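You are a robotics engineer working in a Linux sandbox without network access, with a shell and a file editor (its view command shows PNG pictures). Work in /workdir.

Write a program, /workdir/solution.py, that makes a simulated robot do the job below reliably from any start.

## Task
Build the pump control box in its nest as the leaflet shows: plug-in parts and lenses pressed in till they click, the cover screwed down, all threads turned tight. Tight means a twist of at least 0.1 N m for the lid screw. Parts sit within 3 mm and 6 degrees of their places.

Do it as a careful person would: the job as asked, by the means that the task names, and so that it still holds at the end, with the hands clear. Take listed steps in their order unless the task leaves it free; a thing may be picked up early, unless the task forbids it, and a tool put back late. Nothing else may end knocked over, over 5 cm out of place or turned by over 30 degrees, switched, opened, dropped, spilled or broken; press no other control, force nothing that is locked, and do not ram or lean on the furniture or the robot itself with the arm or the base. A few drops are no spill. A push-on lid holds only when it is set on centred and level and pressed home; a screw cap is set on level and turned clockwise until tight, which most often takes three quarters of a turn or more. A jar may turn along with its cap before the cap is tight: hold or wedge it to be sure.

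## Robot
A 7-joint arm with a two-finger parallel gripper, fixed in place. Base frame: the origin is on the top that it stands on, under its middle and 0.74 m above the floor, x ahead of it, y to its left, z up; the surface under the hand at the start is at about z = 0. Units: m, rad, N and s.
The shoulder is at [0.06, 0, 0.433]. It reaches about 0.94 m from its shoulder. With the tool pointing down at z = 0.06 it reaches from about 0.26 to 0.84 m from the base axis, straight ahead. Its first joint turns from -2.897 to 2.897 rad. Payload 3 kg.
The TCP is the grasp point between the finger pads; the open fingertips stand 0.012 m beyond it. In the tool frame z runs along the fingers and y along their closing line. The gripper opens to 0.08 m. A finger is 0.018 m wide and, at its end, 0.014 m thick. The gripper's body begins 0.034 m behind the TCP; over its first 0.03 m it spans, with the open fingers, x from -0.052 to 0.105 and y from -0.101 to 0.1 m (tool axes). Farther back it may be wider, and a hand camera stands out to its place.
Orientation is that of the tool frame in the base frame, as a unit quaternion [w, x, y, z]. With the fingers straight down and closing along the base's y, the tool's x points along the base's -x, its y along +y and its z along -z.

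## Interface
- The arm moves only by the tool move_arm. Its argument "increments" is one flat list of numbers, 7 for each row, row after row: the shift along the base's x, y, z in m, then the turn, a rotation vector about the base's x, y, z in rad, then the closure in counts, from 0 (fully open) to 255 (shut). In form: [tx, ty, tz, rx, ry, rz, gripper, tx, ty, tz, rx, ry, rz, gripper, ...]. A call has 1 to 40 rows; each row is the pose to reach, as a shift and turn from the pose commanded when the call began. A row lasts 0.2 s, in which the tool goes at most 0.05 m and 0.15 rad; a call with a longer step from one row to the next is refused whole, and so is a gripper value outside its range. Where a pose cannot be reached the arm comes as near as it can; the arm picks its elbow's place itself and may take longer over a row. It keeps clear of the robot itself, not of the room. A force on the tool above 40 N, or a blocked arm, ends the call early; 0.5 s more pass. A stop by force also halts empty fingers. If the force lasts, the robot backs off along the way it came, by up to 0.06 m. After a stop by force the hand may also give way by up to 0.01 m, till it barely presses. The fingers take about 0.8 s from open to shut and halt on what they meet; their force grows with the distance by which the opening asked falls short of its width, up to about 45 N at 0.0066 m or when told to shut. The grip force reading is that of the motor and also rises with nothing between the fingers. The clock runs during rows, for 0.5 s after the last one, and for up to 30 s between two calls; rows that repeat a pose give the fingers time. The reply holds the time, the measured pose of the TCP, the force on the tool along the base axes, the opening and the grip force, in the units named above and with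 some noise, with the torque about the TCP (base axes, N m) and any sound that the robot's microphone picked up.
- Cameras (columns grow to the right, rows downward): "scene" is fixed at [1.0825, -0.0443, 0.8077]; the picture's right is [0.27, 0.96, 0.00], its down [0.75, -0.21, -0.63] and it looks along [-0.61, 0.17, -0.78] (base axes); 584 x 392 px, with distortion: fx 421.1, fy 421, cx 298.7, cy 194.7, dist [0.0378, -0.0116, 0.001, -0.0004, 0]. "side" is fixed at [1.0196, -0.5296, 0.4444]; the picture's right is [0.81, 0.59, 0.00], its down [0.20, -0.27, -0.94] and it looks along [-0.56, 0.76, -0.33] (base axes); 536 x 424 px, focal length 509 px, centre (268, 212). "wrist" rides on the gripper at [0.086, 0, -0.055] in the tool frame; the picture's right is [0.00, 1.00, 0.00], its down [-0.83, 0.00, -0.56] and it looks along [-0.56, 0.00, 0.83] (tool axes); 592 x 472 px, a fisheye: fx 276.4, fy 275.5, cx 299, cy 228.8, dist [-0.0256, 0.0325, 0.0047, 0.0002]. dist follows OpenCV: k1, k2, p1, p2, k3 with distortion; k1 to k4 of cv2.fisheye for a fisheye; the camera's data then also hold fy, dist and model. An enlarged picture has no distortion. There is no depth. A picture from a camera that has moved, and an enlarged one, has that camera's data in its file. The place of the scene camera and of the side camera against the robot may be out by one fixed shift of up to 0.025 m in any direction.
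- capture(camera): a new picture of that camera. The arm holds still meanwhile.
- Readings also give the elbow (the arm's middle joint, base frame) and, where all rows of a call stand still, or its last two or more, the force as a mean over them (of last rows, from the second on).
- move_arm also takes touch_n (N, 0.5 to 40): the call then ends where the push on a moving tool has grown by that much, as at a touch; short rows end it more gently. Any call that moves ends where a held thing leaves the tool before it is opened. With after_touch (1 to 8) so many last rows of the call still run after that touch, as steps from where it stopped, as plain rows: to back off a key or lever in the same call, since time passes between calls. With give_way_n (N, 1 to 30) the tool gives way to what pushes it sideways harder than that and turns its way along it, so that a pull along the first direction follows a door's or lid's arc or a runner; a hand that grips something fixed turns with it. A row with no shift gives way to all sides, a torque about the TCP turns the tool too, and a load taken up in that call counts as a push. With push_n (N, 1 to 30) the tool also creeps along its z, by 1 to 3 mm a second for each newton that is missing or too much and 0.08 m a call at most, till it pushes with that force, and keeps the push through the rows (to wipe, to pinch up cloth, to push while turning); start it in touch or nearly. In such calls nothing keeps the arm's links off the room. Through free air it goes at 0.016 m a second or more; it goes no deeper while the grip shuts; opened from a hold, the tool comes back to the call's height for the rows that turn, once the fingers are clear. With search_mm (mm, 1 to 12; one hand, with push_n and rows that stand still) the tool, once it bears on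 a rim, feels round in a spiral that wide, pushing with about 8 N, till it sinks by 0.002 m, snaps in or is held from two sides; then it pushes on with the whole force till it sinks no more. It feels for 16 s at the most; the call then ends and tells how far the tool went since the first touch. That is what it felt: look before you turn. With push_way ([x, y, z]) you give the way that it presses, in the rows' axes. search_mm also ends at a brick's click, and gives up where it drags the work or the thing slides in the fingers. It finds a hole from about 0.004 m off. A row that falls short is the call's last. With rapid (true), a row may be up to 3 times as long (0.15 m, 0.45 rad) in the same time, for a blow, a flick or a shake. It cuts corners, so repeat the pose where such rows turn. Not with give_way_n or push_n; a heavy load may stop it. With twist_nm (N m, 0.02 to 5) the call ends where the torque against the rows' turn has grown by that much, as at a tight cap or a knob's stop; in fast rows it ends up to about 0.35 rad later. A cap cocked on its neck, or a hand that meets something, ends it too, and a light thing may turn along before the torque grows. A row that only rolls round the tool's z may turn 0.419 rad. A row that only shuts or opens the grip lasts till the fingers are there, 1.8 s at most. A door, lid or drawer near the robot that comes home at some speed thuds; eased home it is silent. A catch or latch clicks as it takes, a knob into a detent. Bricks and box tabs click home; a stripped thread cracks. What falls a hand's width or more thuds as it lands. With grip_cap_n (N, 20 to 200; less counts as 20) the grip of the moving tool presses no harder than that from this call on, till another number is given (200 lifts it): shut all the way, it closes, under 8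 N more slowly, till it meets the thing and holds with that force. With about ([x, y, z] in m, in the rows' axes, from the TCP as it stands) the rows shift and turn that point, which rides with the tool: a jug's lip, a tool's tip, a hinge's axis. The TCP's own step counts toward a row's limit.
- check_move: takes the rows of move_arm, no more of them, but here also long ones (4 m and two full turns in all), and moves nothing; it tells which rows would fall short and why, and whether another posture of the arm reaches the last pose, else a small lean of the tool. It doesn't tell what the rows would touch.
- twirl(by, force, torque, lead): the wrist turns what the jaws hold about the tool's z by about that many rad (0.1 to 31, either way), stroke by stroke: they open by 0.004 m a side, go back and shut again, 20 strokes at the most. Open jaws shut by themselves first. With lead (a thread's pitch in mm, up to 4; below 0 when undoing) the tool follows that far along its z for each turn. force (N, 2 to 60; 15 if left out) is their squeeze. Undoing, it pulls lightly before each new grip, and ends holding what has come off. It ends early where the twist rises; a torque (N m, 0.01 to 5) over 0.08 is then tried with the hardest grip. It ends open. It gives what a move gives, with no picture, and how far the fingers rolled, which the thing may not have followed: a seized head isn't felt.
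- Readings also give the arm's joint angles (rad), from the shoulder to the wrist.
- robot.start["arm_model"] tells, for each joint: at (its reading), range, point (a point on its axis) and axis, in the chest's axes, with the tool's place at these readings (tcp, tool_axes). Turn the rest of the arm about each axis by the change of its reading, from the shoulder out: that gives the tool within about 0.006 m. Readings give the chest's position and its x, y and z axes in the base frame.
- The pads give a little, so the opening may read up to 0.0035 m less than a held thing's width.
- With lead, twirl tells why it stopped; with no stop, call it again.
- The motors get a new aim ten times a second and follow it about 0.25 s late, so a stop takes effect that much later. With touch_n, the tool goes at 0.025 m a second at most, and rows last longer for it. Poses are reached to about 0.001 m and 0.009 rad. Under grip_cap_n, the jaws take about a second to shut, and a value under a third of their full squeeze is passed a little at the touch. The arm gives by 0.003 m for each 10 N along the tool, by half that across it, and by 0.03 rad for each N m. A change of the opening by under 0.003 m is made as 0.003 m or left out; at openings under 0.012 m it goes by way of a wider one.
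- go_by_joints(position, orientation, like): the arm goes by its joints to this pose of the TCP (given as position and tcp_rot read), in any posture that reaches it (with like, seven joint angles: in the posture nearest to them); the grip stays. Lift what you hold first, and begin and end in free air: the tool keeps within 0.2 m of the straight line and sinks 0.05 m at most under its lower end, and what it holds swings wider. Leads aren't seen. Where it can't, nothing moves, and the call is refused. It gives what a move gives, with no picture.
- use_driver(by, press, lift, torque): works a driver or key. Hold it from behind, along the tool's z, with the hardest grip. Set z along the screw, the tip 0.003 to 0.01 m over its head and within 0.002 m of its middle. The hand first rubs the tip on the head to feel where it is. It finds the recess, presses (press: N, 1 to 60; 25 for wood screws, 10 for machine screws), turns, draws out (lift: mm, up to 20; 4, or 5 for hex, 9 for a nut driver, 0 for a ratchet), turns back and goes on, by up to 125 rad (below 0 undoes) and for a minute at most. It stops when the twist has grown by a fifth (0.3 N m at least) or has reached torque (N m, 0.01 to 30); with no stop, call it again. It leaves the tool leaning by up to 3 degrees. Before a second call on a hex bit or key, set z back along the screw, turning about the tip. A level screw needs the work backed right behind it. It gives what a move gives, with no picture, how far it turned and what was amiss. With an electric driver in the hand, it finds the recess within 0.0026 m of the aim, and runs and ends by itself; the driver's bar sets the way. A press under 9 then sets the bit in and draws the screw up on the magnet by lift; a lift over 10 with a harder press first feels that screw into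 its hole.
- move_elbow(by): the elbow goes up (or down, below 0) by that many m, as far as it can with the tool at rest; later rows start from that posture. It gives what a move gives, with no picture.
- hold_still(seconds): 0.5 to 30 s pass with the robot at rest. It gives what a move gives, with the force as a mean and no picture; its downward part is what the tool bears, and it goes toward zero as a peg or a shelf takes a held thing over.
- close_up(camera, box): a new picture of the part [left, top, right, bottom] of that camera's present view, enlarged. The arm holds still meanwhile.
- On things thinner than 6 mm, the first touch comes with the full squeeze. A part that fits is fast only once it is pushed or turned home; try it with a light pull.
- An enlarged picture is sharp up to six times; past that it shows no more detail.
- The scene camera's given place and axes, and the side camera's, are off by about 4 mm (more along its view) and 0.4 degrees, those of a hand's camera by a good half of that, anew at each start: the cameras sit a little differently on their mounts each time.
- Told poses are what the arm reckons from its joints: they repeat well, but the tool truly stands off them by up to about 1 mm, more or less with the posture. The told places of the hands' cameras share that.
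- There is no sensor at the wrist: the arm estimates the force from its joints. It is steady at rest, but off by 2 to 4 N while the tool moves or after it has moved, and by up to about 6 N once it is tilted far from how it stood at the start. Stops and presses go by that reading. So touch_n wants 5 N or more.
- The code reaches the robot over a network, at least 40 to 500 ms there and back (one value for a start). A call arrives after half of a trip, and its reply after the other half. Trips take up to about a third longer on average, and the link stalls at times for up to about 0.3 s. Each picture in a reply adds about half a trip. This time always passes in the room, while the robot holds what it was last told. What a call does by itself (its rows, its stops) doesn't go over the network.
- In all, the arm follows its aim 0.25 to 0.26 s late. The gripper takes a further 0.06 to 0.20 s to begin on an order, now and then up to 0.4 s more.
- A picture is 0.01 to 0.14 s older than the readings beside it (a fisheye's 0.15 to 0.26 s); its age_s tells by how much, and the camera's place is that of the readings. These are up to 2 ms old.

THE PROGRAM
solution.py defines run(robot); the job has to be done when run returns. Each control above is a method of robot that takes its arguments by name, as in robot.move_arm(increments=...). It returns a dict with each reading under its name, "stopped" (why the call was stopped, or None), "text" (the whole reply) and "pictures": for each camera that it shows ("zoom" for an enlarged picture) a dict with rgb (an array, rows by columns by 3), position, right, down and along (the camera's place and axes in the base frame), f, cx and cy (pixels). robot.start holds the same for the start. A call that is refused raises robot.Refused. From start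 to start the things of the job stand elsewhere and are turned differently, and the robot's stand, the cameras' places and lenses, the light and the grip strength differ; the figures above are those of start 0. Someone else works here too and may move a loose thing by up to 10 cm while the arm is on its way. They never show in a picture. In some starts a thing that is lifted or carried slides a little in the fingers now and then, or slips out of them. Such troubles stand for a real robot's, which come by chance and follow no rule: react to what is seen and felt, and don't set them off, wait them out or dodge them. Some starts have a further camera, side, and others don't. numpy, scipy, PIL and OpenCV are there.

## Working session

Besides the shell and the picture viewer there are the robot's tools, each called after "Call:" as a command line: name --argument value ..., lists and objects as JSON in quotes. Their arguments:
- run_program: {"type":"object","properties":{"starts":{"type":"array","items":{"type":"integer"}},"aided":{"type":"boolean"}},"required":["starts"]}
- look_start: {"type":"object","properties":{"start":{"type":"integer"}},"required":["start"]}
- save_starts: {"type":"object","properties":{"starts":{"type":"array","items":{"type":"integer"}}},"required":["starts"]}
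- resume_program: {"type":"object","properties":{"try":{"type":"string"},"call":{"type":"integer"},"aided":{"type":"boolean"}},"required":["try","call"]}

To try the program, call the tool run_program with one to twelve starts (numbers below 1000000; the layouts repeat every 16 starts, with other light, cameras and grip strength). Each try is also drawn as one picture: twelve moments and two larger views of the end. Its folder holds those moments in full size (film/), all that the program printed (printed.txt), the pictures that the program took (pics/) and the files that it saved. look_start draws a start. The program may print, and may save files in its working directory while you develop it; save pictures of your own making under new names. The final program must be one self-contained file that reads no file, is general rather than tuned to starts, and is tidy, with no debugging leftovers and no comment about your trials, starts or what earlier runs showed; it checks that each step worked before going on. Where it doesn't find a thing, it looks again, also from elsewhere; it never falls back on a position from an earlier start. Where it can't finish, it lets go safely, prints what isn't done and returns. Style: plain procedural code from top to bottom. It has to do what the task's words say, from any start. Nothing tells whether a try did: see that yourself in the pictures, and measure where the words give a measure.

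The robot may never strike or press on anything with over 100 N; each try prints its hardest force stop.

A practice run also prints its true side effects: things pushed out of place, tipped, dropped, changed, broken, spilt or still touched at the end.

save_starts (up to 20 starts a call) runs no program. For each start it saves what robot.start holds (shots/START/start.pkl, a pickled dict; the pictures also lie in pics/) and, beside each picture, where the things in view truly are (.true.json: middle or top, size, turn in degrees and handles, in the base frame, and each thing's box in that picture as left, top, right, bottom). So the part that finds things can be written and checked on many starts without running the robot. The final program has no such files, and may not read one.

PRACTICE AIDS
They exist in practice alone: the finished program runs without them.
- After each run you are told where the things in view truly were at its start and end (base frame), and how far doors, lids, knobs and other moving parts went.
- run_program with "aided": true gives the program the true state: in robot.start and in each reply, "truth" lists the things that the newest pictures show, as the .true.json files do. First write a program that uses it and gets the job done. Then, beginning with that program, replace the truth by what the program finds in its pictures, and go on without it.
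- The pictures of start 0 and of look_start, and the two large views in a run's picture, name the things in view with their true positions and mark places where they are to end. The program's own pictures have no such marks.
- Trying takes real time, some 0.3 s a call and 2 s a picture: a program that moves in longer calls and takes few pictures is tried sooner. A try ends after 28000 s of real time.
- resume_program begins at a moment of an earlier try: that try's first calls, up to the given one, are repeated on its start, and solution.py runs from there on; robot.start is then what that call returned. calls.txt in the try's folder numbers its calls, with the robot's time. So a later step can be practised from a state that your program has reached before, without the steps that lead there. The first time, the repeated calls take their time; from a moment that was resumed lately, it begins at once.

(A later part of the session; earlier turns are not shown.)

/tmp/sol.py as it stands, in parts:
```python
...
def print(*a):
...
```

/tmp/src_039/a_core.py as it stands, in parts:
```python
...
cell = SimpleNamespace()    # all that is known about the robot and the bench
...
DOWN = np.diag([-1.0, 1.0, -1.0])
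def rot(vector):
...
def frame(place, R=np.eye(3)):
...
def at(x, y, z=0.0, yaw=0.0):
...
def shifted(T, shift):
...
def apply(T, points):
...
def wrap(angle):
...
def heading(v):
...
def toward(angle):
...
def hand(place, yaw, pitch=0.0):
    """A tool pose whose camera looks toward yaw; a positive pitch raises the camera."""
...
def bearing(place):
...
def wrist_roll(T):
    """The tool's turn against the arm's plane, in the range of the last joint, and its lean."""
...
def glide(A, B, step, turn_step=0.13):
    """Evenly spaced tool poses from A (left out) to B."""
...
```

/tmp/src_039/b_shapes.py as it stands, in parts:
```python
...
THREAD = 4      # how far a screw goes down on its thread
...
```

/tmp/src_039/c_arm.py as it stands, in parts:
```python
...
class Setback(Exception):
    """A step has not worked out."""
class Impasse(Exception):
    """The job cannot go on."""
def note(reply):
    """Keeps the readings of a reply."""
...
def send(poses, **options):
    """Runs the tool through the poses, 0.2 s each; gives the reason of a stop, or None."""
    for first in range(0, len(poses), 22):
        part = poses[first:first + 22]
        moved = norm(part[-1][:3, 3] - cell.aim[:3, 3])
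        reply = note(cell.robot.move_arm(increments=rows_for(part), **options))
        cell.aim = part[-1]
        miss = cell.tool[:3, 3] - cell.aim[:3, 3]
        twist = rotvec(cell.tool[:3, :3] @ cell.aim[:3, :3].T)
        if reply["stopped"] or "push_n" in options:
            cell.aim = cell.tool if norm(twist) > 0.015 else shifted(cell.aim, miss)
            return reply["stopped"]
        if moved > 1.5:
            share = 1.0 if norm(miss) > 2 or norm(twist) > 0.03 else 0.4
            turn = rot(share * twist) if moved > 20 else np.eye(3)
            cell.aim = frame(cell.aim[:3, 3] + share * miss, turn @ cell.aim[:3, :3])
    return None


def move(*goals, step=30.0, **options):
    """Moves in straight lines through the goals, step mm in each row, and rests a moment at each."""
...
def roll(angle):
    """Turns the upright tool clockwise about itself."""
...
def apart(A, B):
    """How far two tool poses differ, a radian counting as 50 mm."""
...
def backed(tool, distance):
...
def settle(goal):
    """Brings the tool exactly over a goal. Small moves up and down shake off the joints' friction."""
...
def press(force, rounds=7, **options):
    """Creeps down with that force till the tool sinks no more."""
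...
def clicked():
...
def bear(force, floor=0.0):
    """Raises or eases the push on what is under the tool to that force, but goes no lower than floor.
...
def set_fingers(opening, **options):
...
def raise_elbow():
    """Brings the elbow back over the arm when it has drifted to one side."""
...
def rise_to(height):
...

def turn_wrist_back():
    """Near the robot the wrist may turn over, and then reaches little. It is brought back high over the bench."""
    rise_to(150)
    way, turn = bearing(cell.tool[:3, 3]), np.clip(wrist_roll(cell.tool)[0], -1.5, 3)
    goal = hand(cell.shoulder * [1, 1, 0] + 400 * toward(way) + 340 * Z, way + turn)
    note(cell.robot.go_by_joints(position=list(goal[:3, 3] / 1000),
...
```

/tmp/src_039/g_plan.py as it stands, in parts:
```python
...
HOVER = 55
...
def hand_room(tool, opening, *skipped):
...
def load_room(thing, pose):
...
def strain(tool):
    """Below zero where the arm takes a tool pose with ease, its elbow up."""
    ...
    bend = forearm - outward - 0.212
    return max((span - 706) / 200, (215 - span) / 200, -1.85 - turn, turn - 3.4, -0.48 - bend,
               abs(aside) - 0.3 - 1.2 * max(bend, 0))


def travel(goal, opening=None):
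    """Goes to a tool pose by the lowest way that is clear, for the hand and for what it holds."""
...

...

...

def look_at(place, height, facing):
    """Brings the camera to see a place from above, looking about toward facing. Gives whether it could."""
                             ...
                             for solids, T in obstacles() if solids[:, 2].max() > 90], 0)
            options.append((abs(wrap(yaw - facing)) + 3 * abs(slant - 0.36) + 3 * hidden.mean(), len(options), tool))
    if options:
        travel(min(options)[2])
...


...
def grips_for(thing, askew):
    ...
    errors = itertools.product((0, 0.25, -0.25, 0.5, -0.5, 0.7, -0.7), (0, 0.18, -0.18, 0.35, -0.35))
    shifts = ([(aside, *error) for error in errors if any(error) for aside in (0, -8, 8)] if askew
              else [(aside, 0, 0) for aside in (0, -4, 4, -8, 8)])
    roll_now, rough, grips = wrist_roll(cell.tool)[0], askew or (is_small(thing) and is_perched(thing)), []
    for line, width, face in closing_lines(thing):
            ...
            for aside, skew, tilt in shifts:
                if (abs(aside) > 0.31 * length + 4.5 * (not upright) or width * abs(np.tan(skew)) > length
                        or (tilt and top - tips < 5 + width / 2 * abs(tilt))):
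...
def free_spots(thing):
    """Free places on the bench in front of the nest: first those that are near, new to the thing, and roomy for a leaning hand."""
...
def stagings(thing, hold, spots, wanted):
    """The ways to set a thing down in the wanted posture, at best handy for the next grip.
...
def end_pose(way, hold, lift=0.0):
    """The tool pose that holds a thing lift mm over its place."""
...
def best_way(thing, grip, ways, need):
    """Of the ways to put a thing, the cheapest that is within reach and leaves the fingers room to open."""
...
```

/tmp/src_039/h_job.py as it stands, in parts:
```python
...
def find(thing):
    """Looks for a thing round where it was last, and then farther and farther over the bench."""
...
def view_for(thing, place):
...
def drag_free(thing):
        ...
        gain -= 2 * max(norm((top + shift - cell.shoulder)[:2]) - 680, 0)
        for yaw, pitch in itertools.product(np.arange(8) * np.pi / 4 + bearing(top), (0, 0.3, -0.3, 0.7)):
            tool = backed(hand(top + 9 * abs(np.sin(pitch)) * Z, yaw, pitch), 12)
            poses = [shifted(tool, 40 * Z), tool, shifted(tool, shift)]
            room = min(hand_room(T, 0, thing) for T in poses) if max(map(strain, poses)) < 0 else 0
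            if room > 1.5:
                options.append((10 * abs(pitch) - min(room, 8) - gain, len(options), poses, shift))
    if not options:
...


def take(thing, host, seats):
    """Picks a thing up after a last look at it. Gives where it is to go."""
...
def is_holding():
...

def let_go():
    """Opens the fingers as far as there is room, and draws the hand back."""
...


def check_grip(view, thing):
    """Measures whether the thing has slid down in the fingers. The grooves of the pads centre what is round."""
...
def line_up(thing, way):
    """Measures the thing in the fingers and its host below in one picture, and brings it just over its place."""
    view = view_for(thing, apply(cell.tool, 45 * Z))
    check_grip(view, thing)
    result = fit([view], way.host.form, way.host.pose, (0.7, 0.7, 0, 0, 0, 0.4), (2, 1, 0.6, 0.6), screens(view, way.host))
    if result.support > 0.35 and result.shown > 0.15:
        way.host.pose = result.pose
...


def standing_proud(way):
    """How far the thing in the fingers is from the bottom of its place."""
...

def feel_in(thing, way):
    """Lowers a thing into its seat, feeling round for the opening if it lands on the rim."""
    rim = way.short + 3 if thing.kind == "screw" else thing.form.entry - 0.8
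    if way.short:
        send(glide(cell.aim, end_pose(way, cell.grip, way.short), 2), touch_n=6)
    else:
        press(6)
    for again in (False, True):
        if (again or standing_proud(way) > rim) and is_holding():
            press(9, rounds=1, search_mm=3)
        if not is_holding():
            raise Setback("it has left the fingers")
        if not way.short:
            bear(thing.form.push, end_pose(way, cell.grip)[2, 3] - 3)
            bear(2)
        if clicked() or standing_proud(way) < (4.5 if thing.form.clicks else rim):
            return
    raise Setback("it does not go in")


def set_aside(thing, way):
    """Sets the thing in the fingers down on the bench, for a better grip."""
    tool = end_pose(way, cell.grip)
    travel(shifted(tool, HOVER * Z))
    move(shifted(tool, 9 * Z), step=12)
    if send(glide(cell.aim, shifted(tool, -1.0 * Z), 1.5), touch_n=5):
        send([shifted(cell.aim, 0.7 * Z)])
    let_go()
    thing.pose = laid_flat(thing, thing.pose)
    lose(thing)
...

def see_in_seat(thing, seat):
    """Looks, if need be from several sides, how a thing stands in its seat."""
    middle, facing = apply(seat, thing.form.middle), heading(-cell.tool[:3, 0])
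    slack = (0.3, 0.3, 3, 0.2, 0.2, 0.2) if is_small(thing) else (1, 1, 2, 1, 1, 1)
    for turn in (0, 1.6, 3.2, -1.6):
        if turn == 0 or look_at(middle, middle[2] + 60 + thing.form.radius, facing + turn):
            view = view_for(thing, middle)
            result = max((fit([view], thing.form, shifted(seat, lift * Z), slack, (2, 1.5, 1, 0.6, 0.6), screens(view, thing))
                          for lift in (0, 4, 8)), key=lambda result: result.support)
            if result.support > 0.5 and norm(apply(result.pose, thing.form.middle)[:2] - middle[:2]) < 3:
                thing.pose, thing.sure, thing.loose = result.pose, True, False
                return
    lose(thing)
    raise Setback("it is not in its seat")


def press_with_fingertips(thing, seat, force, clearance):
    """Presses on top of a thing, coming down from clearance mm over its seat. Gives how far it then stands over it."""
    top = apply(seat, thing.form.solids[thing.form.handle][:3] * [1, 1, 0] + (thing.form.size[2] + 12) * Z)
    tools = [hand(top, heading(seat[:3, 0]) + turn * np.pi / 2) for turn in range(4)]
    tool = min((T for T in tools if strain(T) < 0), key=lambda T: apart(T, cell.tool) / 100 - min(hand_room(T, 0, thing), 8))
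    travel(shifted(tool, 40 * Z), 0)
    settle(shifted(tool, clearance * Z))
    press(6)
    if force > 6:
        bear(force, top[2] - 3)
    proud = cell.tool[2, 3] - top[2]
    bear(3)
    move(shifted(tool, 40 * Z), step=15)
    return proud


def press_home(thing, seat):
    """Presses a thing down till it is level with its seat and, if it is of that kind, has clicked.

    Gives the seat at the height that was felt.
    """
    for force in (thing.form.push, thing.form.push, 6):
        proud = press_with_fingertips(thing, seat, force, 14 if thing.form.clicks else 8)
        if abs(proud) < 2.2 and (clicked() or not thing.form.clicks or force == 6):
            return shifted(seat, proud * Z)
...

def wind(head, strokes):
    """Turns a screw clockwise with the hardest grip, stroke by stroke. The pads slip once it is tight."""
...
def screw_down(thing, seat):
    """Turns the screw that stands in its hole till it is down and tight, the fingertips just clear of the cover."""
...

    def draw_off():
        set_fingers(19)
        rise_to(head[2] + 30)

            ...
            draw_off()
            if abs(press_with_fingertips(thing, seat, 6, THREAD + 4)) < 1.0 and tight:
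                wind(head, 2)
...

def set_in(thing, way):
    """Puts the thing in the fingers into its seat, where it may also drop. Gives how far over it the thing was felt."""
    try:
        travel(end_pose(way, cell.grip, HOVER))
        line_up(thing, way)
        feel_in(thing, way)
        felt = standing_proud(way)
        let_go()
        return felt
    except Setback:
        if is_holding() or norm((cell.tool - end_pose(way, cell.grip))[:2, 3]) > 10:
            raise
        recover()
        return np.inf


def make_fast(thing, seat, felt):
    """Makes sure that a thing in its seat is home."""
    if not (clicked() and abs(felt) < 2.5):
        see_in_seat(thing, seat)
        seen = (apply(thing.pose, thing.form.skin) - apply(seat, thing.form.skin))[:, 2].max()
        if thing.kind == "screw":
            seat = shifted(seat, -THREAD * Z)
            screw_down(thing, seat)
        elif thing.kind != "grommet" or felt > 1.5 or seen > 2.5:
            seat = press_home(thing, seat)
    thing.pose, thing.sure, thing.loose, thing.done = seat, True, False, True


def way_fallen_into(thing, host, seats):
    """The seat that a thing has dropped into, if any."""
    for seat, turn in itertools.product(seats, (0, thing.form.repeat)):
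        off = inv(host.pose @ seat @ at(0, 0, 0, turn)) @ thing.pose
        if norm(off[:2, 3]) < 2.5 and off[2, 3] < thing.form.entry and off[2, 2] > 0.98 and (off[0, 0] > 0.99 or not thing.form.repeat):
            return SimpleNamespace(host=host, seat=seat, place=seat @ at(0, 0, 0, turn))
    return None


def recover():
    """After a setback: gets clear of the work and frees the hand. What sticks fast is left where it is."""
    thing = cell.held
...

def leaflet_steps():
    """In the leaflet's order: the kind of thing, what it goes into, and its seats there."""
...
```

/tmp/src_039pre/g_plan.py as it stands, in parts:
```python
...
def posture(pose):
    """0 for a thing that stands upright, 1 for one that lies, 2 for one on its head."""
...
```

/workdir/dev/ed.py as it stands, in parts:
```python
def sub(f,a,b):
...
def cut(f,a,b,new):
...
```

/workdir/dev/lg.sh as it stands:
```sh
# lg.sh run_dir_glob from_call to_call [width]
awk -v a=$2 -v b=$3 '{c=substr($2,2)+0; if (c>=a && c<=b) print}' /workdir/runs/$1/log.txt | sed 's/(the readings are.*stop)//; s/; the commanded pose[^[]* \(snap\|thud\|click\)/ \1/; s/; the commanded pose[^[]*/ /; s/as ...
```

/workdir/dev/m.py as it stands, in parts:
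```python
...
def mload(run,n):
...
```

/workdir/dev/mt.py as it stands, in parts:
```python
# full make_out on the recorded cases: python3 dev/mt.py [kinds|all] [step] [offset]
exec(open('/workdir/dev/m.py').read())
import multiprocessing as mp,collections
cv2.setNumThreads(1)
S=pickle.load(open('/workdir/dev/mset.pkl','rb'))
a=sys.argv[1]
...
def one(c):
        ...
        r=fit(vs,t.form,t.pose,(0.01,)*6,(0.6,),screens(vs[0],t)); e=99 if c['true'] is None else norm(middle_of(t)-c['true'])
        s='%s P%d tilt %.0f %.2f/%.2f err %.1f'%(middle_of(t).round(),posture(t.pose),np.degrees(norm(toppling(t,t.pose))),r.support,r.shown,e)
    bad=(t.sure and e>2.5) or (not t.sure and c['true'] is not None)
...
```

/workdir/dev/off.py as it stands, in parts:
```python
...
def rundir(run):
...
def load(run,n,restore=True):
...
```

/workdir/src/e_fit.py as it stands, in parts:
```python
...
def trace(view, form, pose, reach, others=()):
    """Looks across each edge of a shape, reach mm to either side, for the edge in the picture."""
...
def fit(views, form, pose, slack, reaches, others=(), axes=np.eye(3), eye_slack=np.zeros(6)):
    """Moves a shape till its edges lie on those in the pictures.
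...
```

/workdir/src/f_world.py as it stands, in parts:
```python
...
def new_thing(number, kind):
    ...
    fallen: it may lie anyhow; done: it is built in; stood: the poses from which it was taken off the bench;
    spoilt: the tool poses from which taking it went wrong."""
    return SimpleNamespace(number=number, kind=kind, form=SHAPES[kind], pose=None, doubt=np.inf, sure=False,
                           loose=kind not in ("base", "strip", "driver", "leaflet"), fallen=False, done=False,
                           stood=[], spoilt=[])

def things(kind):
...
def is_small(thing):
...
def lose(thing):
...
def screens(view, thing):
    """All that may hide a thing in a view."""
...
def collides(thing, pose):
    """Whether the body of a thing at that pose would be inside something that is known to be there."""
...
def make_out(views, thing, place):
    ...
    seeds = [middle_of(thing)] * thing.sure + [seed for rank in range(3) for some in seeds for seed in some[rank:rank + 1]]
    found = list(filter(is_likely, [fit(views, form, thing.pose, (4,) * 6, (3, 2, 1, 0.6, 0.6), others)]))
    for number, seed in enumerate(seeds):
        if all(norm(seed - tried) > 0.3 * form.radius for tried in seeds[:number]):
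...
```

```bash
cd /workdir; python3 - <<'E'
import re,glob,numpy as np
for d,j,lim in (('039_start54',2,1.3),('038_start41',2,1.3),('039_start50',4,2),('039_start52',4,2)):
    L=[l for l in open('/workdir/runs/'+d+'/trace.txt') if 'steady' not in l and ' q []' not in l]
    for i,l in enumerate(L):
        q=np.array(re.search(r' q \[(.+?)\]',l)[1].split(','),float)
        if abs(q[j])>lim:
            print(d); print(''.join(re.sub(r'gap.*F \[[^]]*\]','',x)[:170].rstrip()+'\n' for x in L[i-3:i+9])); break
E
cat /tmp/mt1.txt | cut -c1-170
```

```text
039_start54
c91 187.7 build_in/recover [263.5 164.4 131.4] roll 2.35 lean [ 1.1 10. ]  q [-0.34, 0.25, 0.72, 2.99, -0.58, 0.15, -2.07]
c92 189.9 travel/move [301.6 182.5 170.1] roll 2.85 lean [0.2 0. ]  q [-0.72, 0.06, 1.24, 3.0, -0.39, 0.14, -2.59]
c95 201.7 travel/move [290.9 198.4 170.3] roll 3.19 lean [ 0.  -0.1]  q [-0.66, 0.08, 1.22, 2.98, -0.51, 0.15, -2.84]
c98 206.0 travel/move [316.9 223.8 230.5] roll 3.19 lean [ 0.  -0.1]  q [-1.42, 0.35, 1.97, 2.87, -0.7, 0.51, -2.7]
c99 207.9 travel/raise_elbow [316.8 223.8 230.4] roll 3.19 lean [ 0. -0.]  q [-1.97, 0.19, 2.63, 2.91, -0.24, 0.41, -3.02] out of reach, approached as far as the arm can:
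c102 215.1 travel/move [279.  211.3 170.2] roll 0.33 lean [ 0.1 -0.1]  q [-1.65, -0.02, 2.44, 3.0, 0.09, 0.12, -0.39]
c103 216.5 travel/move [279.  211.4 170.3] roll 0.33 lean [ 0. -0.]  q [-1.65, -0.02, 2.44, 3.0, 0.09, 0.13, -0.39]
c106 233.0 travel/move [260.5 159.3  71.7] roll -0.94 lean [2.6 9.4]  q [-1.5, -0.6, 2.49, 2.77, 1.71, 0.52, -0.4]
c109 236.2 take/move [260.5 159.3  71.7] roll -0.94 lean [2.6 9.4]  q [-1.5, -0.6, 2.49, 2.77, 1.71, 0.52, -0.4]
c110 240.9 take/move [252.2 161.9  17.7] roll -0.96 lean [2.5 9.4]  q [-1.48, -0.84, 2.56, 2.66, 1.93, 0.64, -0.5]
c111 242.7 take/set_fingers [251.8 162.2  17.7] roll -0.97 lean [2.9 9.9]  q [-1.48, -0.84, 2.56, 2.66, 1.93, 0.65, -0.5]
c112 244.7 take/move [260.6 159.7  71.8] roll -0.94 lean [2.9 9.9]  q [-1.43, -0.63, 2.44, 2.77, 1.72, 0.57, -0.39]

038_start41
c106 195.3 travel/move [234.2  98.7  72.8] roll 2.49 lean [ 2.8 19.7]  q [-0.41, 0.55, 0.36, 2.9, -1.13, 0.18, -1.91]
c107 196.8 travel/raise_elbow [234.   98.7  72.9] roll 2.49 lean [ 2.9 19.7]  q [-0.12, 0.48, 0.24, 2.98, -0.55, 0.04, -2.33] out of reach, approached as far as the arm c
c110 204.4 travel/move [280.9 104.  147.1] roll 2.56 lean [ 1.5 11.4]  q [1.08, 0.05, -0.54, 3.03, 0.59, 0.27, -3.05] out of reach, approached as far as the arm can: row
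c111 208.2 travel/move [345.4 110.9 250.3] roll 2.61 lean [0.1 0.1]  q [2.53, 0.76, -1.9, 2.93, 1.05, 0.85, -3.32]
c114 227.6 travel/move [219.   95.5  83.2] roll -0.34 lean [ 6.4 39.1]  q [1.71, 0.95, -0.98, 2.75, 1.36, 1.33, -0.91]
c115 229.4 travel/move [201.9  93.2  60.3] roll -0.74 lean [ 7.1 44.6]  q [1.63, 1.03, -0.88, 2.69, 1.38, 1.4, -0.58]
c116 231.3 travel/raise_elbow [201.8  92.4  60.2] roll -0.74 lean [ 7.1 44.5]  q [0.71, 0.57, -0.24, 2.75, 0.87, 0.75, -0.3] out of reach, approached as far as the arm ca
c119 233.8 take/move [201.9  96.5  59.9] roll -0.76 lean [ 7.1 44.5]  q [0.71, 0.57, -0.23, 2.75, 0.88, 0.75, -0.3]
c120 236.7 take/move [163.9 102.5  21.2] roll -0.94 lean [ 7.3 44.5]  q [0.67, 0.73, -0.08, 2.72, 1.08, 0.64, -0.42]
c121 238.1 take/set_fingers [164.2 102.6  21.4] roll -0.94 lean [ 7.3 44.5]  q [0.67, 0.73, -0.08, 2.72, 1.08, 0.64, -0.42]
c122 239.8 take/move [201.5  96.5  60.2] roll -0.76 lean [ 7.2 44.5]  q [0.7, 0.57, -0.22, 2.75, 0.87, 0.75, -0.29]
c123 242.9 travel/move [442.5  70.1  76.6] roll -0.78 lean [25.4 36.8]  q [0.45, 0.73, -0.41, 2.18, 0.78, 1.17, -0.0]

039_start50
c511 1309.3 take/move [197.  125.1  21.5] roll 2.19 lean [ 4.2 19.5]  q [-0.05, 0.86, 0.61, 2.85, 0.96, -0.3, -3.39]
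c512 1310.7 take/set_fingers [196.9 125.1  21.5] roll 2.19 lean [ 4.2 19.5]  q [-0.06, 0.86, 0.61, 2.85, 0.96, -0.3, -3.39]
c513 1312.6 take/move [216.  120.6  73.4] roll 2.27 lean [ 4.2 19.5]  q [0.11, 0.48, 0.52, 2.94, 1.0, 0.02, -3.31]
c514 1317.9 travel/move [472.7 189.6  89.3] roll -0.23 lean [ -0.1 -17.3]  q [0.87, 0.68, -0.21, 2.18, 2.33, -0.09, -1.82]
c515 1319.3 travel/move [472.7 189.9  89.2] roll -0.23 lean [  0.5 -17.1]  q [0.85, 0.67, -0.19, 2.18, 2.32, -0.09, -1.82]
c516 1320.4 build_in/set_in [516.6 190.8  89. ] roll -0.20 lean [  0.2 -17. ]  q [0.6, 0.72, 0.01, 2.05, 2.17, -0.21, -1.8]
c518 1323.4 set_in/set_fingers [516.6 190.8  88.8] roll -0.20 lean [  0.2 -17.1]  q [0.6, 0.72, 0.0, 2.05, 2.18, -0.21, -1.8]
c519 1324.8 recover/set_fingers [516.5 190.8  88.8] roll -0.20 lean [  0.2 -17.1]  q [0.6, 0.72, 0.0, 2.05, 2.18, -0.21, -1.8]
c520 1326.3 build_in/recover [505.1 190.4 127.4] roll -0.21 lean [  0.3 -17.1]  q [0.52, 0.61, 0.11, 2.12, 2.17, -0.27, -1.82]
c521 1327.5 turn_wrist_back/rise_to [504.8 190.6 149.8] roll -0.21 lean [  0.2 -17.1]  q [0.46, 0.56, 0.15, 2.1, 2.31, -0.32, -1.98]
c522 1332.1 travel/turn_wrist_back [427.2 157.1 339.8] roll -0.21 lean [-0.   0.1]  q [0.35, -0.31, 0.05, 2.67, 0.02, 0.79, 0.19]
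c523 1334.5 travel/move [526.4 193.1 170.1] roll 0.00 lean [ 0.1 -0.1]  q [0.38, 0.37, 0.01, 2.37, -0.0, 0.4, -0.0]

039_start52
c438 1423.0 take/move [233.8 243.4  20.3] roll 0.71 lean [-19.9  -2.4]  q [1.03, 0.65, -0.11, 2.6, -0.86, 0.23, 0.15]
c439 1424.5 take/set_fingers [233.8 243.4  20.3] roll 0.71 lean [-19.9  -2.4]  q [1.03, 0.65, -0.11, 2.6, -0.86, 0.23, 0.15]
c440 1426.4 take/move [230.1 262.2  71.3] roll 0.66 lean [-20.   -2.9]  q [0.95, 0.46, 0.02, 2.66, -0.74, 0.37, 0.05]
c441 1431.8 travel/move [446.3 117.2  74.8] roll 3.14 lean [  3.3 -11.3]  q [0.21, 0.63, -0.03, 2.24, -2.63, -0.08, -0.62]
c442 1433.5 set_aside/move [445.6 118.   28.3] roll 3.14 lean [  3.3 -11.3]  q [0.08, 0.76, 0.07, 2.2, -2.54, 0.03, -0.77]
c443 1435.7 build_in/set_aside [446.2 117.6  18.5] roll 3.14 lean [  3.4 -11.3]  q [0.03, 0.78, 0.1, 2.2, -2.5, 0.05, -0.85]
c444 1436.8 let_go/set_fingers [446.1 117.7  17.7] roll 3.14 lean [  3.4 -11.3]  q [0.03, 0.79, 0.11, 2.2, -2.5, 0.06, -0.85]
c445 1438.9 let_go/move [435.3 114.2  71.8] roll 3.14 lean [  3.4 -11.3]  q [0.08, 0.61, 0.05, 2.31, -2.45, -0.01, -0.87]
c446 1441.3 turn_wrist_back/rise_to [435.6 113.4 148.8] roll 3.15 lean [  3.4 -11.3]  q [0.43, 0.41, -0.3, 2.38, -2.37, -0.22, -0.88]
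c447 1445.5 travel/turn_wrist_back [443.2 115.3 339.3] roll 3.00 lean [-0.2  0.1]  q [0.32, -0.31, -0.03, 2.66, -0.02, 0.79, -2.99]
c448 1448.4 travel/move [436.4 114.6 170.2] roll 3.20 lean [0.2 0.2]  q [0.35, 0.17, -0.04, 2.73, 0.04, 0.24, -3.23]
c451 1459.6 travel/move [439.3 112.4 170.9] roll 0.35 lean [0.1 0. ]  q [0.87, 0.2, -0.5, 2.71, 0.38, 0.27, -0.62]

ok  48 131 grommet [441. 115.   9.] P0 tilt 0 0.66/1.00 err 0.5 10s | was  [441.4 115.4   9.8] P0 tilt 0 0.74/1.00 
ok  48 180 grommet [440.  71.   9.] P0 tilt 0 0.68/1.00 err 0.6 10s | was  [439.7  70.5   9.7] P0 tilt 0 0.76/1.00 
ok  48 292 board [207. 351.  14.] P0 tilt 0 0.73/1.00 err 1.2 8s | was  [207.  351.3  14. ] P0 tilt 0 0.73/1.00 
```

```bash
cd /workdir; cat > /tmp/a.py <<'E'
exec(open('/workdir/dev/off.py').read())
import re
R=[]
for d in sorted(glob.glob('/workdir/runs/03[89]_start*')):
    sh=pickle.load(open(sorted(glob.glob(d+'/s*.pkl'))[0],'rb'))['shoulder']; cell.shoulder=sh
    for l in open(d+'/trace.txt'):
        m=re.search(r'\[(.+?)\] roll (\S+) lean \[(.+?)\].* q \[(.+?)\]',l)
        if not m or 'steady' in l: continue
        q=np.array(m[4].split(','),float)
        if q[3]<2.7: continue
        p=np.array(m[1].split(),float); lean=np.radians(np.r_[np.array(m[3].split(),float),0])
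        tool=frame(p,rot(lean)@rot((bearing(p)+float(m[2]))*Z)@DOWN)
        flange = backed(tool, 207)[:3, 3] - cell.shoulder
        out = toward(heading(flange)); outward= np.arcsin(tool[:3, 2] @ out)
        far, high = norm(flange[:2]) - 88 * np.cos(outward), flange[2] - 88 * np.sin(outward)
        R.append((np.hypot(far,high),q[3],q[2],q[4],far,high))
R=np.array(R)
for lo in range(180,300,10):
    s=R[(R[:,0]>=lo)&(R[:,0]<lo+10)]
    if len(s): print(lo,len(s),'q4',np.percentile(s[:,1],[0,50,100]),'|q3|',np.percentile(abs(s[:,2]),[50,90,100]),'far',s[:,4].mean().round(),s[:,5].mean().round())
E
python3 /tmp/a.py
```

```text
200 189 q4 [2.99 3.   3.03] |q3| [0.47 0.47 0.54] far 164.0 -120.0
210 33 q4 [2.88 3.   3.03] |q3| [0.26 0.77 1.9 ] far 177.0 -107.0
220 42 q4 [2.85 2.99 3.01] |q3| [0.26 0.81 2.44] far 194.0 -53.0
230 44 q4 [2.81 2.96 2.98] |q3| [0.19 0.44 0.71] far 202.0 -90.0
240 81 q4 [2.77 2.92 2.95] |q3| [0.21 0.61 2.49] far 196.0 -137.0
250 97 q4 [2.76 2.9  2.92] |q3| [0.13 0.43 2.63] far 212.0 -126.0
260 184 q4 [2.7  2.86 2.88] |q3| [0.25 0.5  2.16] far 228.0 -90.0
270 135 q4 [2.73 2.84 2.86] |q3| [0.22 0.52 0.95] far 246.0 -61.0
280 125 q4 [2.72 2.8  2.83] |q3| [0.23 0.59 2.24] far 250.0 -74.0
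290 152 q4 [2.71 2.78 2.8 ] |q3| [0.15 0.58 2.6 ] far 264.0 -82.0
```

```bash
cd /workdir; sh dev/lg.sh 039_start53 100 175 170; sh dev/lg.sh 039_start51 520 620 170; cat dev/pl.py | head -40
```

```text
c108 make_out grommet [97, 100, 104, 107] at [416. 122. 0.] [388.7 116.6 9. ] P0 tilt 0 0.74/1.00 true [[366.0, 138.0, 6.0], [215.0, 258.0, 9.0], [238.0, 210.0, 9.0]] (11
c108 grip grommet at [388.7 116.6 0. 100.7] yaw 101 pitch 0 side 0 w 11 d 12 open 23 P0>0 
c111 grip grommet at [388.7 116.6 0. 100.7] yaw 101 pitch 0 side 0 w 11 d 12 open 23 P0>0 
c115 take gap 10.5 
c118 check_grip v117 kept 0.74 slid 0.74 [-0.2 -0.2 0. ] [0. 0. 0.]
c118 fit line_up base v117 0.83/0.42 [ 0.1 0.2 0. 0. 0. -0.1]
c123 press 6 [405.4 190.5 49.5] F [-1.4 -2.6 7.1] 
c124 press 9 [414.1 187.6 49.2] F [-1.2 2.2 5.6] 
c126 bear 14 2 [414.3 187.4 49.2] F [-1.6 1. 13.9]
c129 >> row 9: LIMIT at 40 N [412. 183.1 44.2] gap 10.5 [-0.7 -2.6 0.4]
c129 press 9 [412. 183.1 44.2] F [-0.7 -2.6 0.4] 
c131 bear 14 2 [412. 183.1 44.1] F [-2.1 -4.9 13.5]
c132 feel_in proud 12.5 
c147 PRINT grommet: it is not in its seat
c158 scan v157 LOST capacitor (2.3s)
c161 scan v160 (4.7s)
c161 make_out grommet [150, 153, 157, 160] at [412. 183. 0.] [412.3 182.9 17.8] P0 tilt 0 0.63/0.65 true [[411.0, 183.0, 17.0], [215.0, 258.0, 9.0], [238.0, 210.0, 9.0]] 
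c161 grip none (12.2s)
c161 PRINT grommet: there is no room to take it
c165 scan v164 (4.8s)
c171 scan v170 (4.3s)
c175 make_out grommet [164, 167, 170, 174] at [412. 183. 0.] [412.1 182.9 16.9] P0 tilt 0 0.67/0.64 true [[411.0, 183.0, 17.0], [215.0, 258.0, 9.0], [238.0, 210.0, 9.0]] 
c175 grip none (13.4s)
c175 PRINT grommet: there is no room to take it
c521 press 6 [403.7 268.5 43. ] F [-1.2 -0.5 6.1] 
c521 bear 32 0 [403.7 268.5 43. ] F [-1.2 -0.5 6.1]
c523 tips -15.4 
c523 PRINT fuse: it is not in its seat
c538 make_out fuse [527, 530, 534, 537] at [403. 269. 0.] [361.7 285.5 28.7] P1 tilt 36 0.79/0.88 true [[495.0, 269.0, 35.0], [362.0, 286.0, 28.0]] (17s)
c538 grip fuse at [361.9 273.5 28.5 1.4] yaw -40 pitch -10 side 0 w 24 d 5 open 53 askew True final False short 0 P1>1 (55.1s)
c541 grip fuse at [361.9 273.5 28.5 1.4] yaw -40 pitch -10 side 0 w 24 d 5 open 53 askew True final False short 0 P1>1 (52.8s)
c544 >> row 1: LIMIT at 49 N [348.7 294.5 56.6] gap 5.9 [0.2 1.6 2.5]
c544 PRINT fuse: the fingers have not found it
c546 grip fuse at [361.9 273.5 28.5 1.4] yaw 140 pitch 10 side -0 w 24 d 5 open 53 askew True final False short 0 P1>1 (52.9s)
c550 grip fuse at [363. 277.7 28.5 4.4] yaw -136 pitch 0 side -0 w 24 d 5 open 53 askew True final False short 0 P1>1 (54.9s)
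c554 grip fuse at [363. 277.9 28.5 3.9] yaw -137 pitch 0 side -0 w 24 d 5 open 53 askew True final False short 0 P1>1 (53.8s)
c557 PRINT fuse: the fingers have not found it
c559 grip fuse at [363. 277.9 28.5 3.9] yaw 43 pitch -0 side 0 w 24 d 5 open 53 askew True final False short 0 P1>1 (55.3s)
c564 grip fuse at [363. 277.9 28.5 3.9] yaw 43 pitch -0 side 0 w 24 d 5 open 53 askew True final False short 0 P1>1 (48.7s)
c567 PRINT fuse: the fingers have not found it
c569 grip fuse at [363. 277.9 28.5 3.9] yaw 43 pitch -0 side 0 w 24 d 5 open 53 askew True final False short 0 P1>1 (50.2s)
c582 scan v581 (3.9s)
c586 make_out fuse [575, 578, 581, 585] at [362. 290. 0.] [369.9 287.6 30.6] P1 tilt 22 0.73/0.90 true [[496.0, 269.0, 35.0], [370.0, 288.0, 31.0]] (46s)
c586 grip fuse at [373.7 276.9 26.8 23.3] yaw -37 pitch -5 side -9 w 28 d 5 open 45 askew True final False short 0 P1>0 (28.8s)
c590 grip fuse at [373.7 276.9 26.8 23.3] yaw -37 pitch -5 side -9 w 28 d 5 open 45 askew True final False short 0 P1>0 (27.9s)
c593 >> row 1: LIMIT at 40 N [364.6 298.5 48. ] gap 0.0 [0.6 0.2 1.6]
c593 PRINT fuse: the fingers have not found it
c595 grip fuse at [373.7 276.9 26.8 23.3] yaw -37 pitch -5 side -9 w 28 d 5 open 45 askew True final False short 0 P1>0 (34.6s)
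c610 make_out fuse [600, 603, 606, 609] at [370. 288. 0.] [371. 288.1 26.4] P1 tilt 18 0.79/0.86 true [[496.0, 268.0, 35.0], [371.0, 289.0, 26.0]] (16s)
c610 grip fuse at [376.3 277.5 28.3 29.1] yaw -153 pitch -0 side 9 w 24 d 5 open 32 askew True final False short 0 P1>1 (4.0s)
c613 grip fuse at [376.3 277.5 28.3 29.1] yaw -153 pitch -0 side 9 w 24 d 5 open 32 askew True final False short 0 P1>1 (4.0s)
c617 take gap 22.7 (63.9s)
exec(open('/workdir/dev/off.py').read())
import glob
def show(r,t):
    if r[0] is None: print(t.kind,'none'); return
    g,w=r; e=end_pose(w,g.hold)
    print(t.kind,xyy(t.pose).round(),'yaw %.0f pitch %.0f w %.0f d %.0f open %.0f'%(np.degrees(heading(-g.tool[:3,0])),np.degrees(np.arcsin(g.tool[2,0])),g.width,g.depth,g.opening),'askew',g.rough,'final',bool(w.host),'room pick %.1f put %.1f'%(hand_room(g.tool,g.opening,t),hand_room(e,release_width(g.width),t)),'put yaw %.0f'%np.degrees(heading(-e[:3,0])), g.hold[:3,3].round(1))
def plan(run,n):
    put(pickle.load(open(f'{rundir(run)}/s{n:03d}.pkl','rb')))

    for k,h,seats in leaflet_steps():
        seats=[s for s in seats if not any(t.done and norm((t.pose - h.pose @ s)[:3, 3]) < 10 for t in things(k))]
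        if seats:
            t=min((t for t in things(k) if not t.done),key=lambda t:norm((t.pose-h.pose@seats[0])[:3,3])); t0=time.time(); show(choose_grip(t,h,seats),t); print('   %.1fs'%(time.time()-t0)); return t,h,seats
```

```bash
cd /workdir; python3 - <<'E'
exec(open('/workdir/dev/ed.py').read())
# force stops are setbacks
sub('c_arm.py','''            cell.aim = cell.tool if norm(twist) > 0.015 else shifted(cell.aim, miss)
            return reply["stopped"]
''','''            cell.aim = cell.tool if norm(twist) > 0.015 else shifted(cell.aim, miss)
            if "passed its limit" in str(reply["stopped"]):
                raise Setback("the hand has met something hard")
            return reply["stopped"]
''')
cut('c_arm.py','def turn_wrist_back():',None,'''def untangle():
    """Near the robot the arm may wind itself into a posture that reaches little. It is set right high over the bench."""
    way, turn = bearing(cell.tool[:3, 3]), np.clip(wrist_roll(cell.tool)[0], -1.5, 3)
    outward = max(340 - norm((cell.tool[:3, 3] - cell.shoulder)[:2]), 0) * toward(way)
    goal = hand(cell.shoulder * [1, 1, 0] + 490 * toward(way) + 340 * Z, way + turn)
    for corner in (*(shifted(cell.aim, outward + max(height - cell.aim[2, 3], 0) * Z) for height in (150, 300)), goal):
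        send(glide(cell.aim, corner, 25))
    with contextlib.suppress(cell.robot.Refused):
        note(cell.robot.go_by_joints(position=list(goal[:3, 3] / 1000),
                                     orientation=list(np.roll(Rotation.from_matrix(goal[:3, :3]).as_quat(), 1)),
                                     like=[way, -0.05, 0, 2.4, 0, 0.75, -turn]))
    cell.aim = cell.tool
''')
sub('g_plan.py','(215 - span) / 200','(226 - span) / 100')
cut('g_plan.py','def travel(','def look_at(','''def route_to(goal):
    """The corners of the lowest way to a tool pose that is clear, for the hand and for what it holds."""
    def room(tool):
        load = load_room(cell.held, tool @ cell.grip) if cell.held else 30
        return min(hand_room(tool, max(cell.gap, cell.opening)), load)

    def lifted(tool, height):
        return shifted(tool, max(height - tool[2, 3], 0) * Z)

    start = cell.aim
    ease = max(0.05, strain(start), strain(goal)) + 0.01
    half = glide(start, goal, 10)
    half = half[len(half) // 2]
    detours = [[], *([shifted(half, out * toward(bearing(half[:3, 3])))] for out in (60, -60, 150))]
    exits = [start, shifted(start, 40 * toward(bearing(start[:3, 3])))]
    for need in (min(15, room(start) - 1.5, room(goal) - 1.5), 3):
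        for height, first, detour in itertools.product(range(60, 401, 20), exits, detours):
            corners = [first, *(lifted(T, height) for T in (first, *detour, goal)), goal]
            corners = [B for A, B in zip([start] + corners, corners) if apart(A, B) > 0.01]
            poses = [T for A, B in zip([start] + corners, corners) for T in glide(A, B, 18)]
            if all(strain(T) < ease for T in poses) and all(room(T) > need for T in poses[2::4] + poses):
                return corners
    raise Setback("there is no clear way for the hand")


def travel(goal, opening=None):
    if opening is not None:
        cell.opening = opening
    for stuck in (False, True):
        if stuck or abs(cell.joints[2]) > 1.5 or abs(cell.joints[4]) > 2:
            untangle()
        move(*route_to(goal), goal, step=30 if cell.held else 45)
        raise_elbow()
        if apart(cell.tool, goal) > 4:
            move(goal, goal)
        if apart(cell.tool, goal) < 4:
            return
    raise Setback("the arm does not reach its pose")


''')
sub('g_plan.py','''            options.append((abs(wrap(yaw - facing)) + 3 * abs(slant - 0.36) + 3 * hidden.mean(), len(options), tool))
''','''            cost = abs(wrap(yaw - facing)) + 3 * abs(slant - 0.36) + 3 * hidden.mean() + 5 * max(strain(tool) + 0.15, 0)
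            options.append((cost, len(options), tool))
''')
sub('g_plan.py','''    shifts = ([(aside, *error) for error in errors if any(error) for aside in (0, -8, 8)] if askew
              else [(aside, 0, 0) for aside in (0, -4, 4, -8, 8)])
''','''    shifts = ([(aside, *error) for error in errors for aside in ((0, -8, 8) if any(error) else (-6, 6, -9, 9, -12, 12))] if askew
              else [(aside, 0, 0) for aside in (0, -4, 4, -8, 8)])
''')
sub('g_plan.py','''                if (abs(aside) > 0.31 * length + 4.5 * (not upright) or width''','''                if (abs(aside) > 0.31 * length + 4.5 * (not upright) + 6 * (askew and not skew) or width''')
sub('h_job.py','''        for yaw, pitch in itertools.product(np.arange(8) * np.pi / 4 + bearing(top), (0, 0.3, -0.3, 0.7)):
            tool = backed(hand(top + 9 * abs(np.sin(pitch)) * Z, yaw, pitch), 12)
''','''        for yaw, (pitch, aside) in itertools.product(np.arange(12) * np.pi / 6, ((0, 0), (0, 7), (0, -7), (0.3, 0), (-0.3, 0), (0.7, 0))):
            tool = backed(hand(top + aside * toward(yaw) + 9 * abs(np.sin(pitch)) * Z, yaw, pitch), 12)
''')
sub('h_job.py','options.append((10 * abs(pitch) - min(room, 8) - gain,','options.append((10 * abs(pitch) + abs(aside) - min(room, 8) - gain,')
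sub('h_job.py','''def let_go():''','''def check_hold():
    if not is_holding():
        raise Setback("it has left the fingers")


def let_go():''')
sub('h_job.py','''    view = view_for(thing, apply(cell.tool, 45 * Z))
    check_grip(view, thing)
''','''    view = view_for(thing, apply(cell.tool, 45 * Z))
    check_hold()
    check_grip(view, thing)
''')
cut('h_job.py','def feel_in(','def set_aside(','''def feel_in(thing, way):
    """Lowers a thing into its seat, feeling round for the opening if it lands on the rim. Gives whether it went in."""
    rim = way.short + 3 if thing.kind == "screw" else thing.form.entry - 0.8
    if way.short:
        send(glide(cell.aim, end_pose(way, cell.grip, way.short), 2), touch_n=6)
    else:
        press(6)
    if standing_proud(way) > rim and is_holding():
        press(9, rounds=1, search_mm=3)
    check_hold()
    if norm((cell.tool - end_pose(way, cell.grip))[:2, 3]) > 5:
        return False
    if not way.short:
        bear(thing.form.push, end_pose(way, cell.grip)[2, 3] - 3)
        bear(2)
    return clicked() or standing_proud(way) < (4.5 if thing.form.clicks else rim)


def draw_out():
    """Lifts the thing in the fingers straight up. What sticks fast is left where it is."""
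    stop = send(glide(cell.aim, shifted(cell.aim, 20 * Z), 2), touch_n=12)
    check_hold()
    if stop:
        bear(0)
        let_go()
        raise Setback("it sticks fast")


''')
cut('h_job.py','def see_in_seat(','def wind(','''def see_in_seat(thing, seat):
    """Looks, if need be from several sides, how a thing stands in its seat."""
    middle, facing = apply(seat, thing.form.middle), heading(-cell.tool[:3, 0])
    slack = (0.3, 0.3, 3, 0.2, 0.2, 0.2) if is_small(thing) else (1, 1, 2, 1, 1, 1)
    for turn in (0, 1.6, 3.2, -1.6):
        if turn == 0 or look_at(middle, middle[2] + 60 + thing.form.radius, facing + turn):
            view = view_for(thing, middle)
            result = max((fit([view], thing.form, shifted(seat, lift * Z), slack, (2, 1.5, 1, 0.6, 0.6), screens(view, thing))
                          for lift in (0, 4, 8)), key=lambda result: result.support)
            if result.support > 0.57 and norm(apply(result.pose, thing.form.middle)[:2] - middle[:2]) < 3:
                thing.pose, thing.sure, thing.loose = result.pose, True, False
                return
    raise Setback("it is not in its seat")


def seen_proud(thing, seat):
    return (apply(thing.pose, thing.form.skin)[:, 2] - apply(seat, thing.form.skin)[:, 2]).max()


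def press_with_fingertips(thing, seat, force):
    """Presses on top of a thing in its seat. Gives how far it then stands over that."""
    top = apply(seat, thing.form.solids[thing.form.handle][:3] * [1, 1, 0] + (thing.form.size[2] + 12) * Z)
    tools = [hand(top, heading(seat[:3, 0]) + turn * np.pi / 2) for turn in range(4)]
    tool = min((T for T in tools if strain(T) < 0), key=lambda T: apart(T, cell.tool) / 100 - min(hand_room(T, 0, thing), 8))
    travel(shifted(tool, 40 * Z), 0)
    settle(shifted(tool, (max(seen_proud(thing, seat), 0) + 8) * Z))
    press(6)
    if force > 6 and cell.tool[2, 3] > top[2] - 1.8:
        bear(force, top[2] - 2)
    proud = cell.tool[2, 3] - top[2]
    bear(3)
    move(shifted(tool, 40 * Z), step=15)
    return proud


def press_home(thing, seat):
    """Presses a thing down till it is level with its seat and, if it is of that kind, has clicked.

    Gives the seat at the height that was felt.
    """
    proud = press_with_fingertips(thing, seat, thing.form.push)
    if proud > 1.8 or (proud > -1.8 and thing.form.clicks and not clicked()):
        proud = press_with_fingertips(thing, seat, thing.form.push)
    if abs(proud) > 1.8:
        raise Setback("it is not home")
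    return shifted(seat, proud * Z)


''')
sub('h_job.py','press_with_fingertips(thing, seat, 6, THREAD + 4)','press_with_fingertips(thing, seat, 6)')
sub('h_job.py','''            draw_off()
    see_in_seat(thing, seat)
    raise Setback("it does not come tight")''','''            draw_off()
    raise Setback("it does not come tight")''')
cut('h_job.py','def set_in(','def leaflet_steps(','''def set_in(thing, way):
    """Puts the thing in the fingers into its seat. Gives how far over that it was felt."""
    for _ in range(2):
        travel(end_pose(way, cell.grip, HOVER))
        line_up(thing, way)
        if feel_in(thing, way):
            felt = standing_proud(way)
            let_go()
            return felt
        draw_out()
    raise Setback("it does not go in")


def make_fast(thing, seat, felt):
    """Makes sure that a thing in its seat is home."""
    if not (clicked() and abs(felt) < 2.5):
        see_in_seat(thing, seat)
        if thing.kind == "screw":
            seat = shifted(seat, -THREAD * Z)
            screw_down(thing, seat)
        elif thing.kind != "grommet" or felt > 1.5 or seen_proud(thing, seat) > 2.5:
            seat = press_home(thing, seat)
    thing.pose, thing.sure, thing.loose, thing.done = seat, True, False, True


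def way_fallen_into(thing, host, seats, height):
    """The seat, if any, in which a thing stands upright and no higher than that."""
    for seat, turn in itertools.product(seats, (0, thing.form.repeat)):
        off = inv(host.pose @ seat @ at(0, 0, 0, turn)) @ thing.pose
        if norm(off[:2, 3]) < 2.5 and off[2, 3] < height and off[2, 2] > 0.98 and (off[0, 0] > 0.99 or not thing.form.repeat):
            return SimpleNamespace(host=host, seat=seat, place=seat @ at(0, 0, 0, turn))
    return None


def recover():
    """After a setback: gets clear of the work and frees the hand."""
    thing = cell.held
    if thing and not is_holding():
        thing.pose, cell.held = cell.tool @ cell.grip, None
        lose(thing)
    if not cell.held:
        if cell.opening == 0:
            set_fingers(cell.gap + 5)
        send(glide(cell.aim, backed(cell.aim, 40 * (cell.tool[2, 3] < 150)), 10))
        return
    if load_room(thing, cell.tool @ cell.grip) < 1:
        draw_out()
    grip, now = SimpleNamespace(tool=cell.tool, hold=cell.grip, width=cell.width), posture(cell.tool @ cell.grip)
    ways = (best_way(thing, grip, stagings(thing, cell.grip, free_spots(thing), wanted), 1) for wanted in (now, 1, 0, 2))
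    way = next(filter(None, ways), None)
    if not way:
        raise Setback("there is no place to set it down")
    set_aside(thing, way)


def build_in(kind, host, seats):
    """Builds one thing of a kind into one of the free seats, which is then struck off.

    After any setback the thing is looked at afresh. Found in its seat, it is pressed there; if that was in vain, it is taken out.
    """
    thing = min((thing for thing in things(kind) if not thing.done),
                key=lambda thing: norm((thing.pose - host.pose @ seats[0])[:3, 3]))
    hindered = pressed = False
    for _ in range(20):
        try:
            if hindered:
                recover()
            hindered, way, felt, cell.heard = False, None, np.inf, ""
            if not thing.sure:
                find(thing)
                way = way_fallen_into(thing, host, seats, 1.5 if pressed else thing.form.entry)
            pressed = bool(way)
            if not way:
                way = take(thing, host, seats)
                if not way.host:
                    set_aside(thing, way)
                    continue
                felt = set_in(thing, way)
            make_fast(thing, host.pose @ way.place, felt)
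            seats[:] = [seat for seat in seats if seat is not way.seat]
            return
        except Setback as trouble:
            print(f"{kind}: {trouble}")
            hindered = True
            if thing is not cell.held:
                lose(thing)
    raise Impasse(f"the {kind} cannot be built in")


''')
sub('h_job.py','''            recover()
    rise_to(200)''','''            recover()
    with contextlib.suppress(Setback):
        rise_to(200)''')
E
cat /tmp/mt1.txt | cut -c1-190 | grep -v "^ok" ; wc -l /tmp/mt1.txt
```

```text
BAD 48 354 relay [633. 248.  15.] P1 tilt 0 0.68/0.83 err 99.0 41s | was  [633.5 248.5  14.5] P1 tilt 0 0.68/0.83 None
15 /tmp/mt1.txt
```

```bash
cd /workdir; python3 - <<'E'
exec(open('/workdir/dev/ed.py').read())
sub('f_world.py','''    found = list(filter(is_likely, [fit(views, form, thing.pose, (4,) * 6, (3, 2, 1, 0.6, 0.6), others)]))
''','''    found = list(filter(is_likely, (fit(views, form, pose, (4,) * 6, (3, 2, 1, 0.6, 0.6), others)
                                    for pose in (thing.pose, *thing.seats))))
''')
sub('f_world.py','''    spoilt: the tool poses from which taking it went wrong."""''','''    spoilt: the tool poses from which taking it went wrong; seats: the poses that it has if it drops into a free seat."""''')
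sub('f_world.py','stood=[], spoilt=[])','stood=[], spoilt=[], seats=[])')
sub('h_job.py','''    hindered = pressed = False
''','''    thing.seats = [shifted(host.pose @ seat, 2 * thing.form.clicks * Z) for seat in seats]
    hindered = pressed = False
''')
sub('h_job.py','''        see_in_seat(thing, seat)
        if thing.kind == "screw":''','''        if np.isfinite(felt):
            see_in_seat(thing, seat)
        if thing.kind == "screw":''')
E
cat > /tmp/a.py <<'E'
exec(open('/workdir/dev/m.py').read())
S=[c for c in pickle.load(open('/workdir/dev/mset.pkl','rb')) if not c['dup']]
for c in S:
    st,ns,k,p,tr=pickle.load(open(f"{rundir(c['run'])}/m{c['call']-1:03d}.pkl",'rb')); put(st); t=cell.things[k]
    seats=[h.pose@s for kind,h,ss in leaflet_steps() if kind==t.kind for s in ss]
    seats=[s for s in seats if norm((s[:3,3]-p)[:2])<70 and not any(o.done and norm((o.pose-s)[:3,3])<8 for o in things(t.kind))]
    if not seats: continue
    vs,t,p,_=mload(c['run'],c['call'])
    for s in seats:
        r=fit(vs,t.form,shifted(s,2*t.form.clicks*Z),(4,)*6,(3,2,1,.6,.6),screens(vs[0],t))
        if r.support>0.42: print(c['run'],c['call'],t.kind,'%.2f/%.2f'%(r.support,r.shown),apply(r.pose,t.form.middle).round(),c['true'],collides(t,r.pose))
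E
OMP_NUM_THREADS=1 python3 /tmp/a.py; cat /tmp/mt1.txt | cut -c1-190 | grep -v "^ok" ; wc -l /tmp/mt1.txt
```

```text
039_48 354 relay 0.47/0.77 [497. 307.  40.] None False
039_48 532 module 0.48/0.62 [450. 310.  38.] [489. 287.  40.] False
039_48 966 sensor plug 0.48/0.83 [499. 233.  37.] [517. 247.  32.] False
039_48 1069 motor plug 0.46/0.56 [452. 233.  33.] [513. 158.  13.] True
039_50 212 grommet 0.46/0.94 [403. 191.  29.] [404. 191.  35.] False
039_51 538 fuse 0.49/0.62 [402. 268.  33.] [362. 286.  28.] True
039_51 586 fuse 0.58/0.53 [405. 268.  30.] [370. 288.  31.] True
039_51 610 fuse 0.51/0.43 [404. 267.  23.] [371. 289.  26.] True
039_52 794 module 0.59/0.80 [448. 310.  39.] [486. 398.   4.] False
039_52 1704 sensor plug 0.52/0.61 [496. 235.  33.] [589. 248.   6.] True
039_54 336 relay 0.48/0.65 [495. 309.  40.] [498. 391.  16.] False
039_55 266 relay 0.53/0.52 [495. 308.  36.] [460. 294.  41.] True
039_56 688 sensor plug 0.49/0.66 [ 517. -183.   32.] [ 619. -273.    6.] True
039_56 868 motor plug 0.49/0.87 [ 484. -151.   38.] [ 464. -173.   27.] False
039_56 998 mains plug 0.44/0.62 [ 451. -119.   33.] [ 458. -106.   34.] True
BAD 48 354 relay [633. 248.  15.] P1 tilt 0 0.68/0.83 err 99.0 41s | was  [633.5 248.5  14.5] P1 tilt 0 0.68/0.83 None
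15 /tmp/mt1.txt
```

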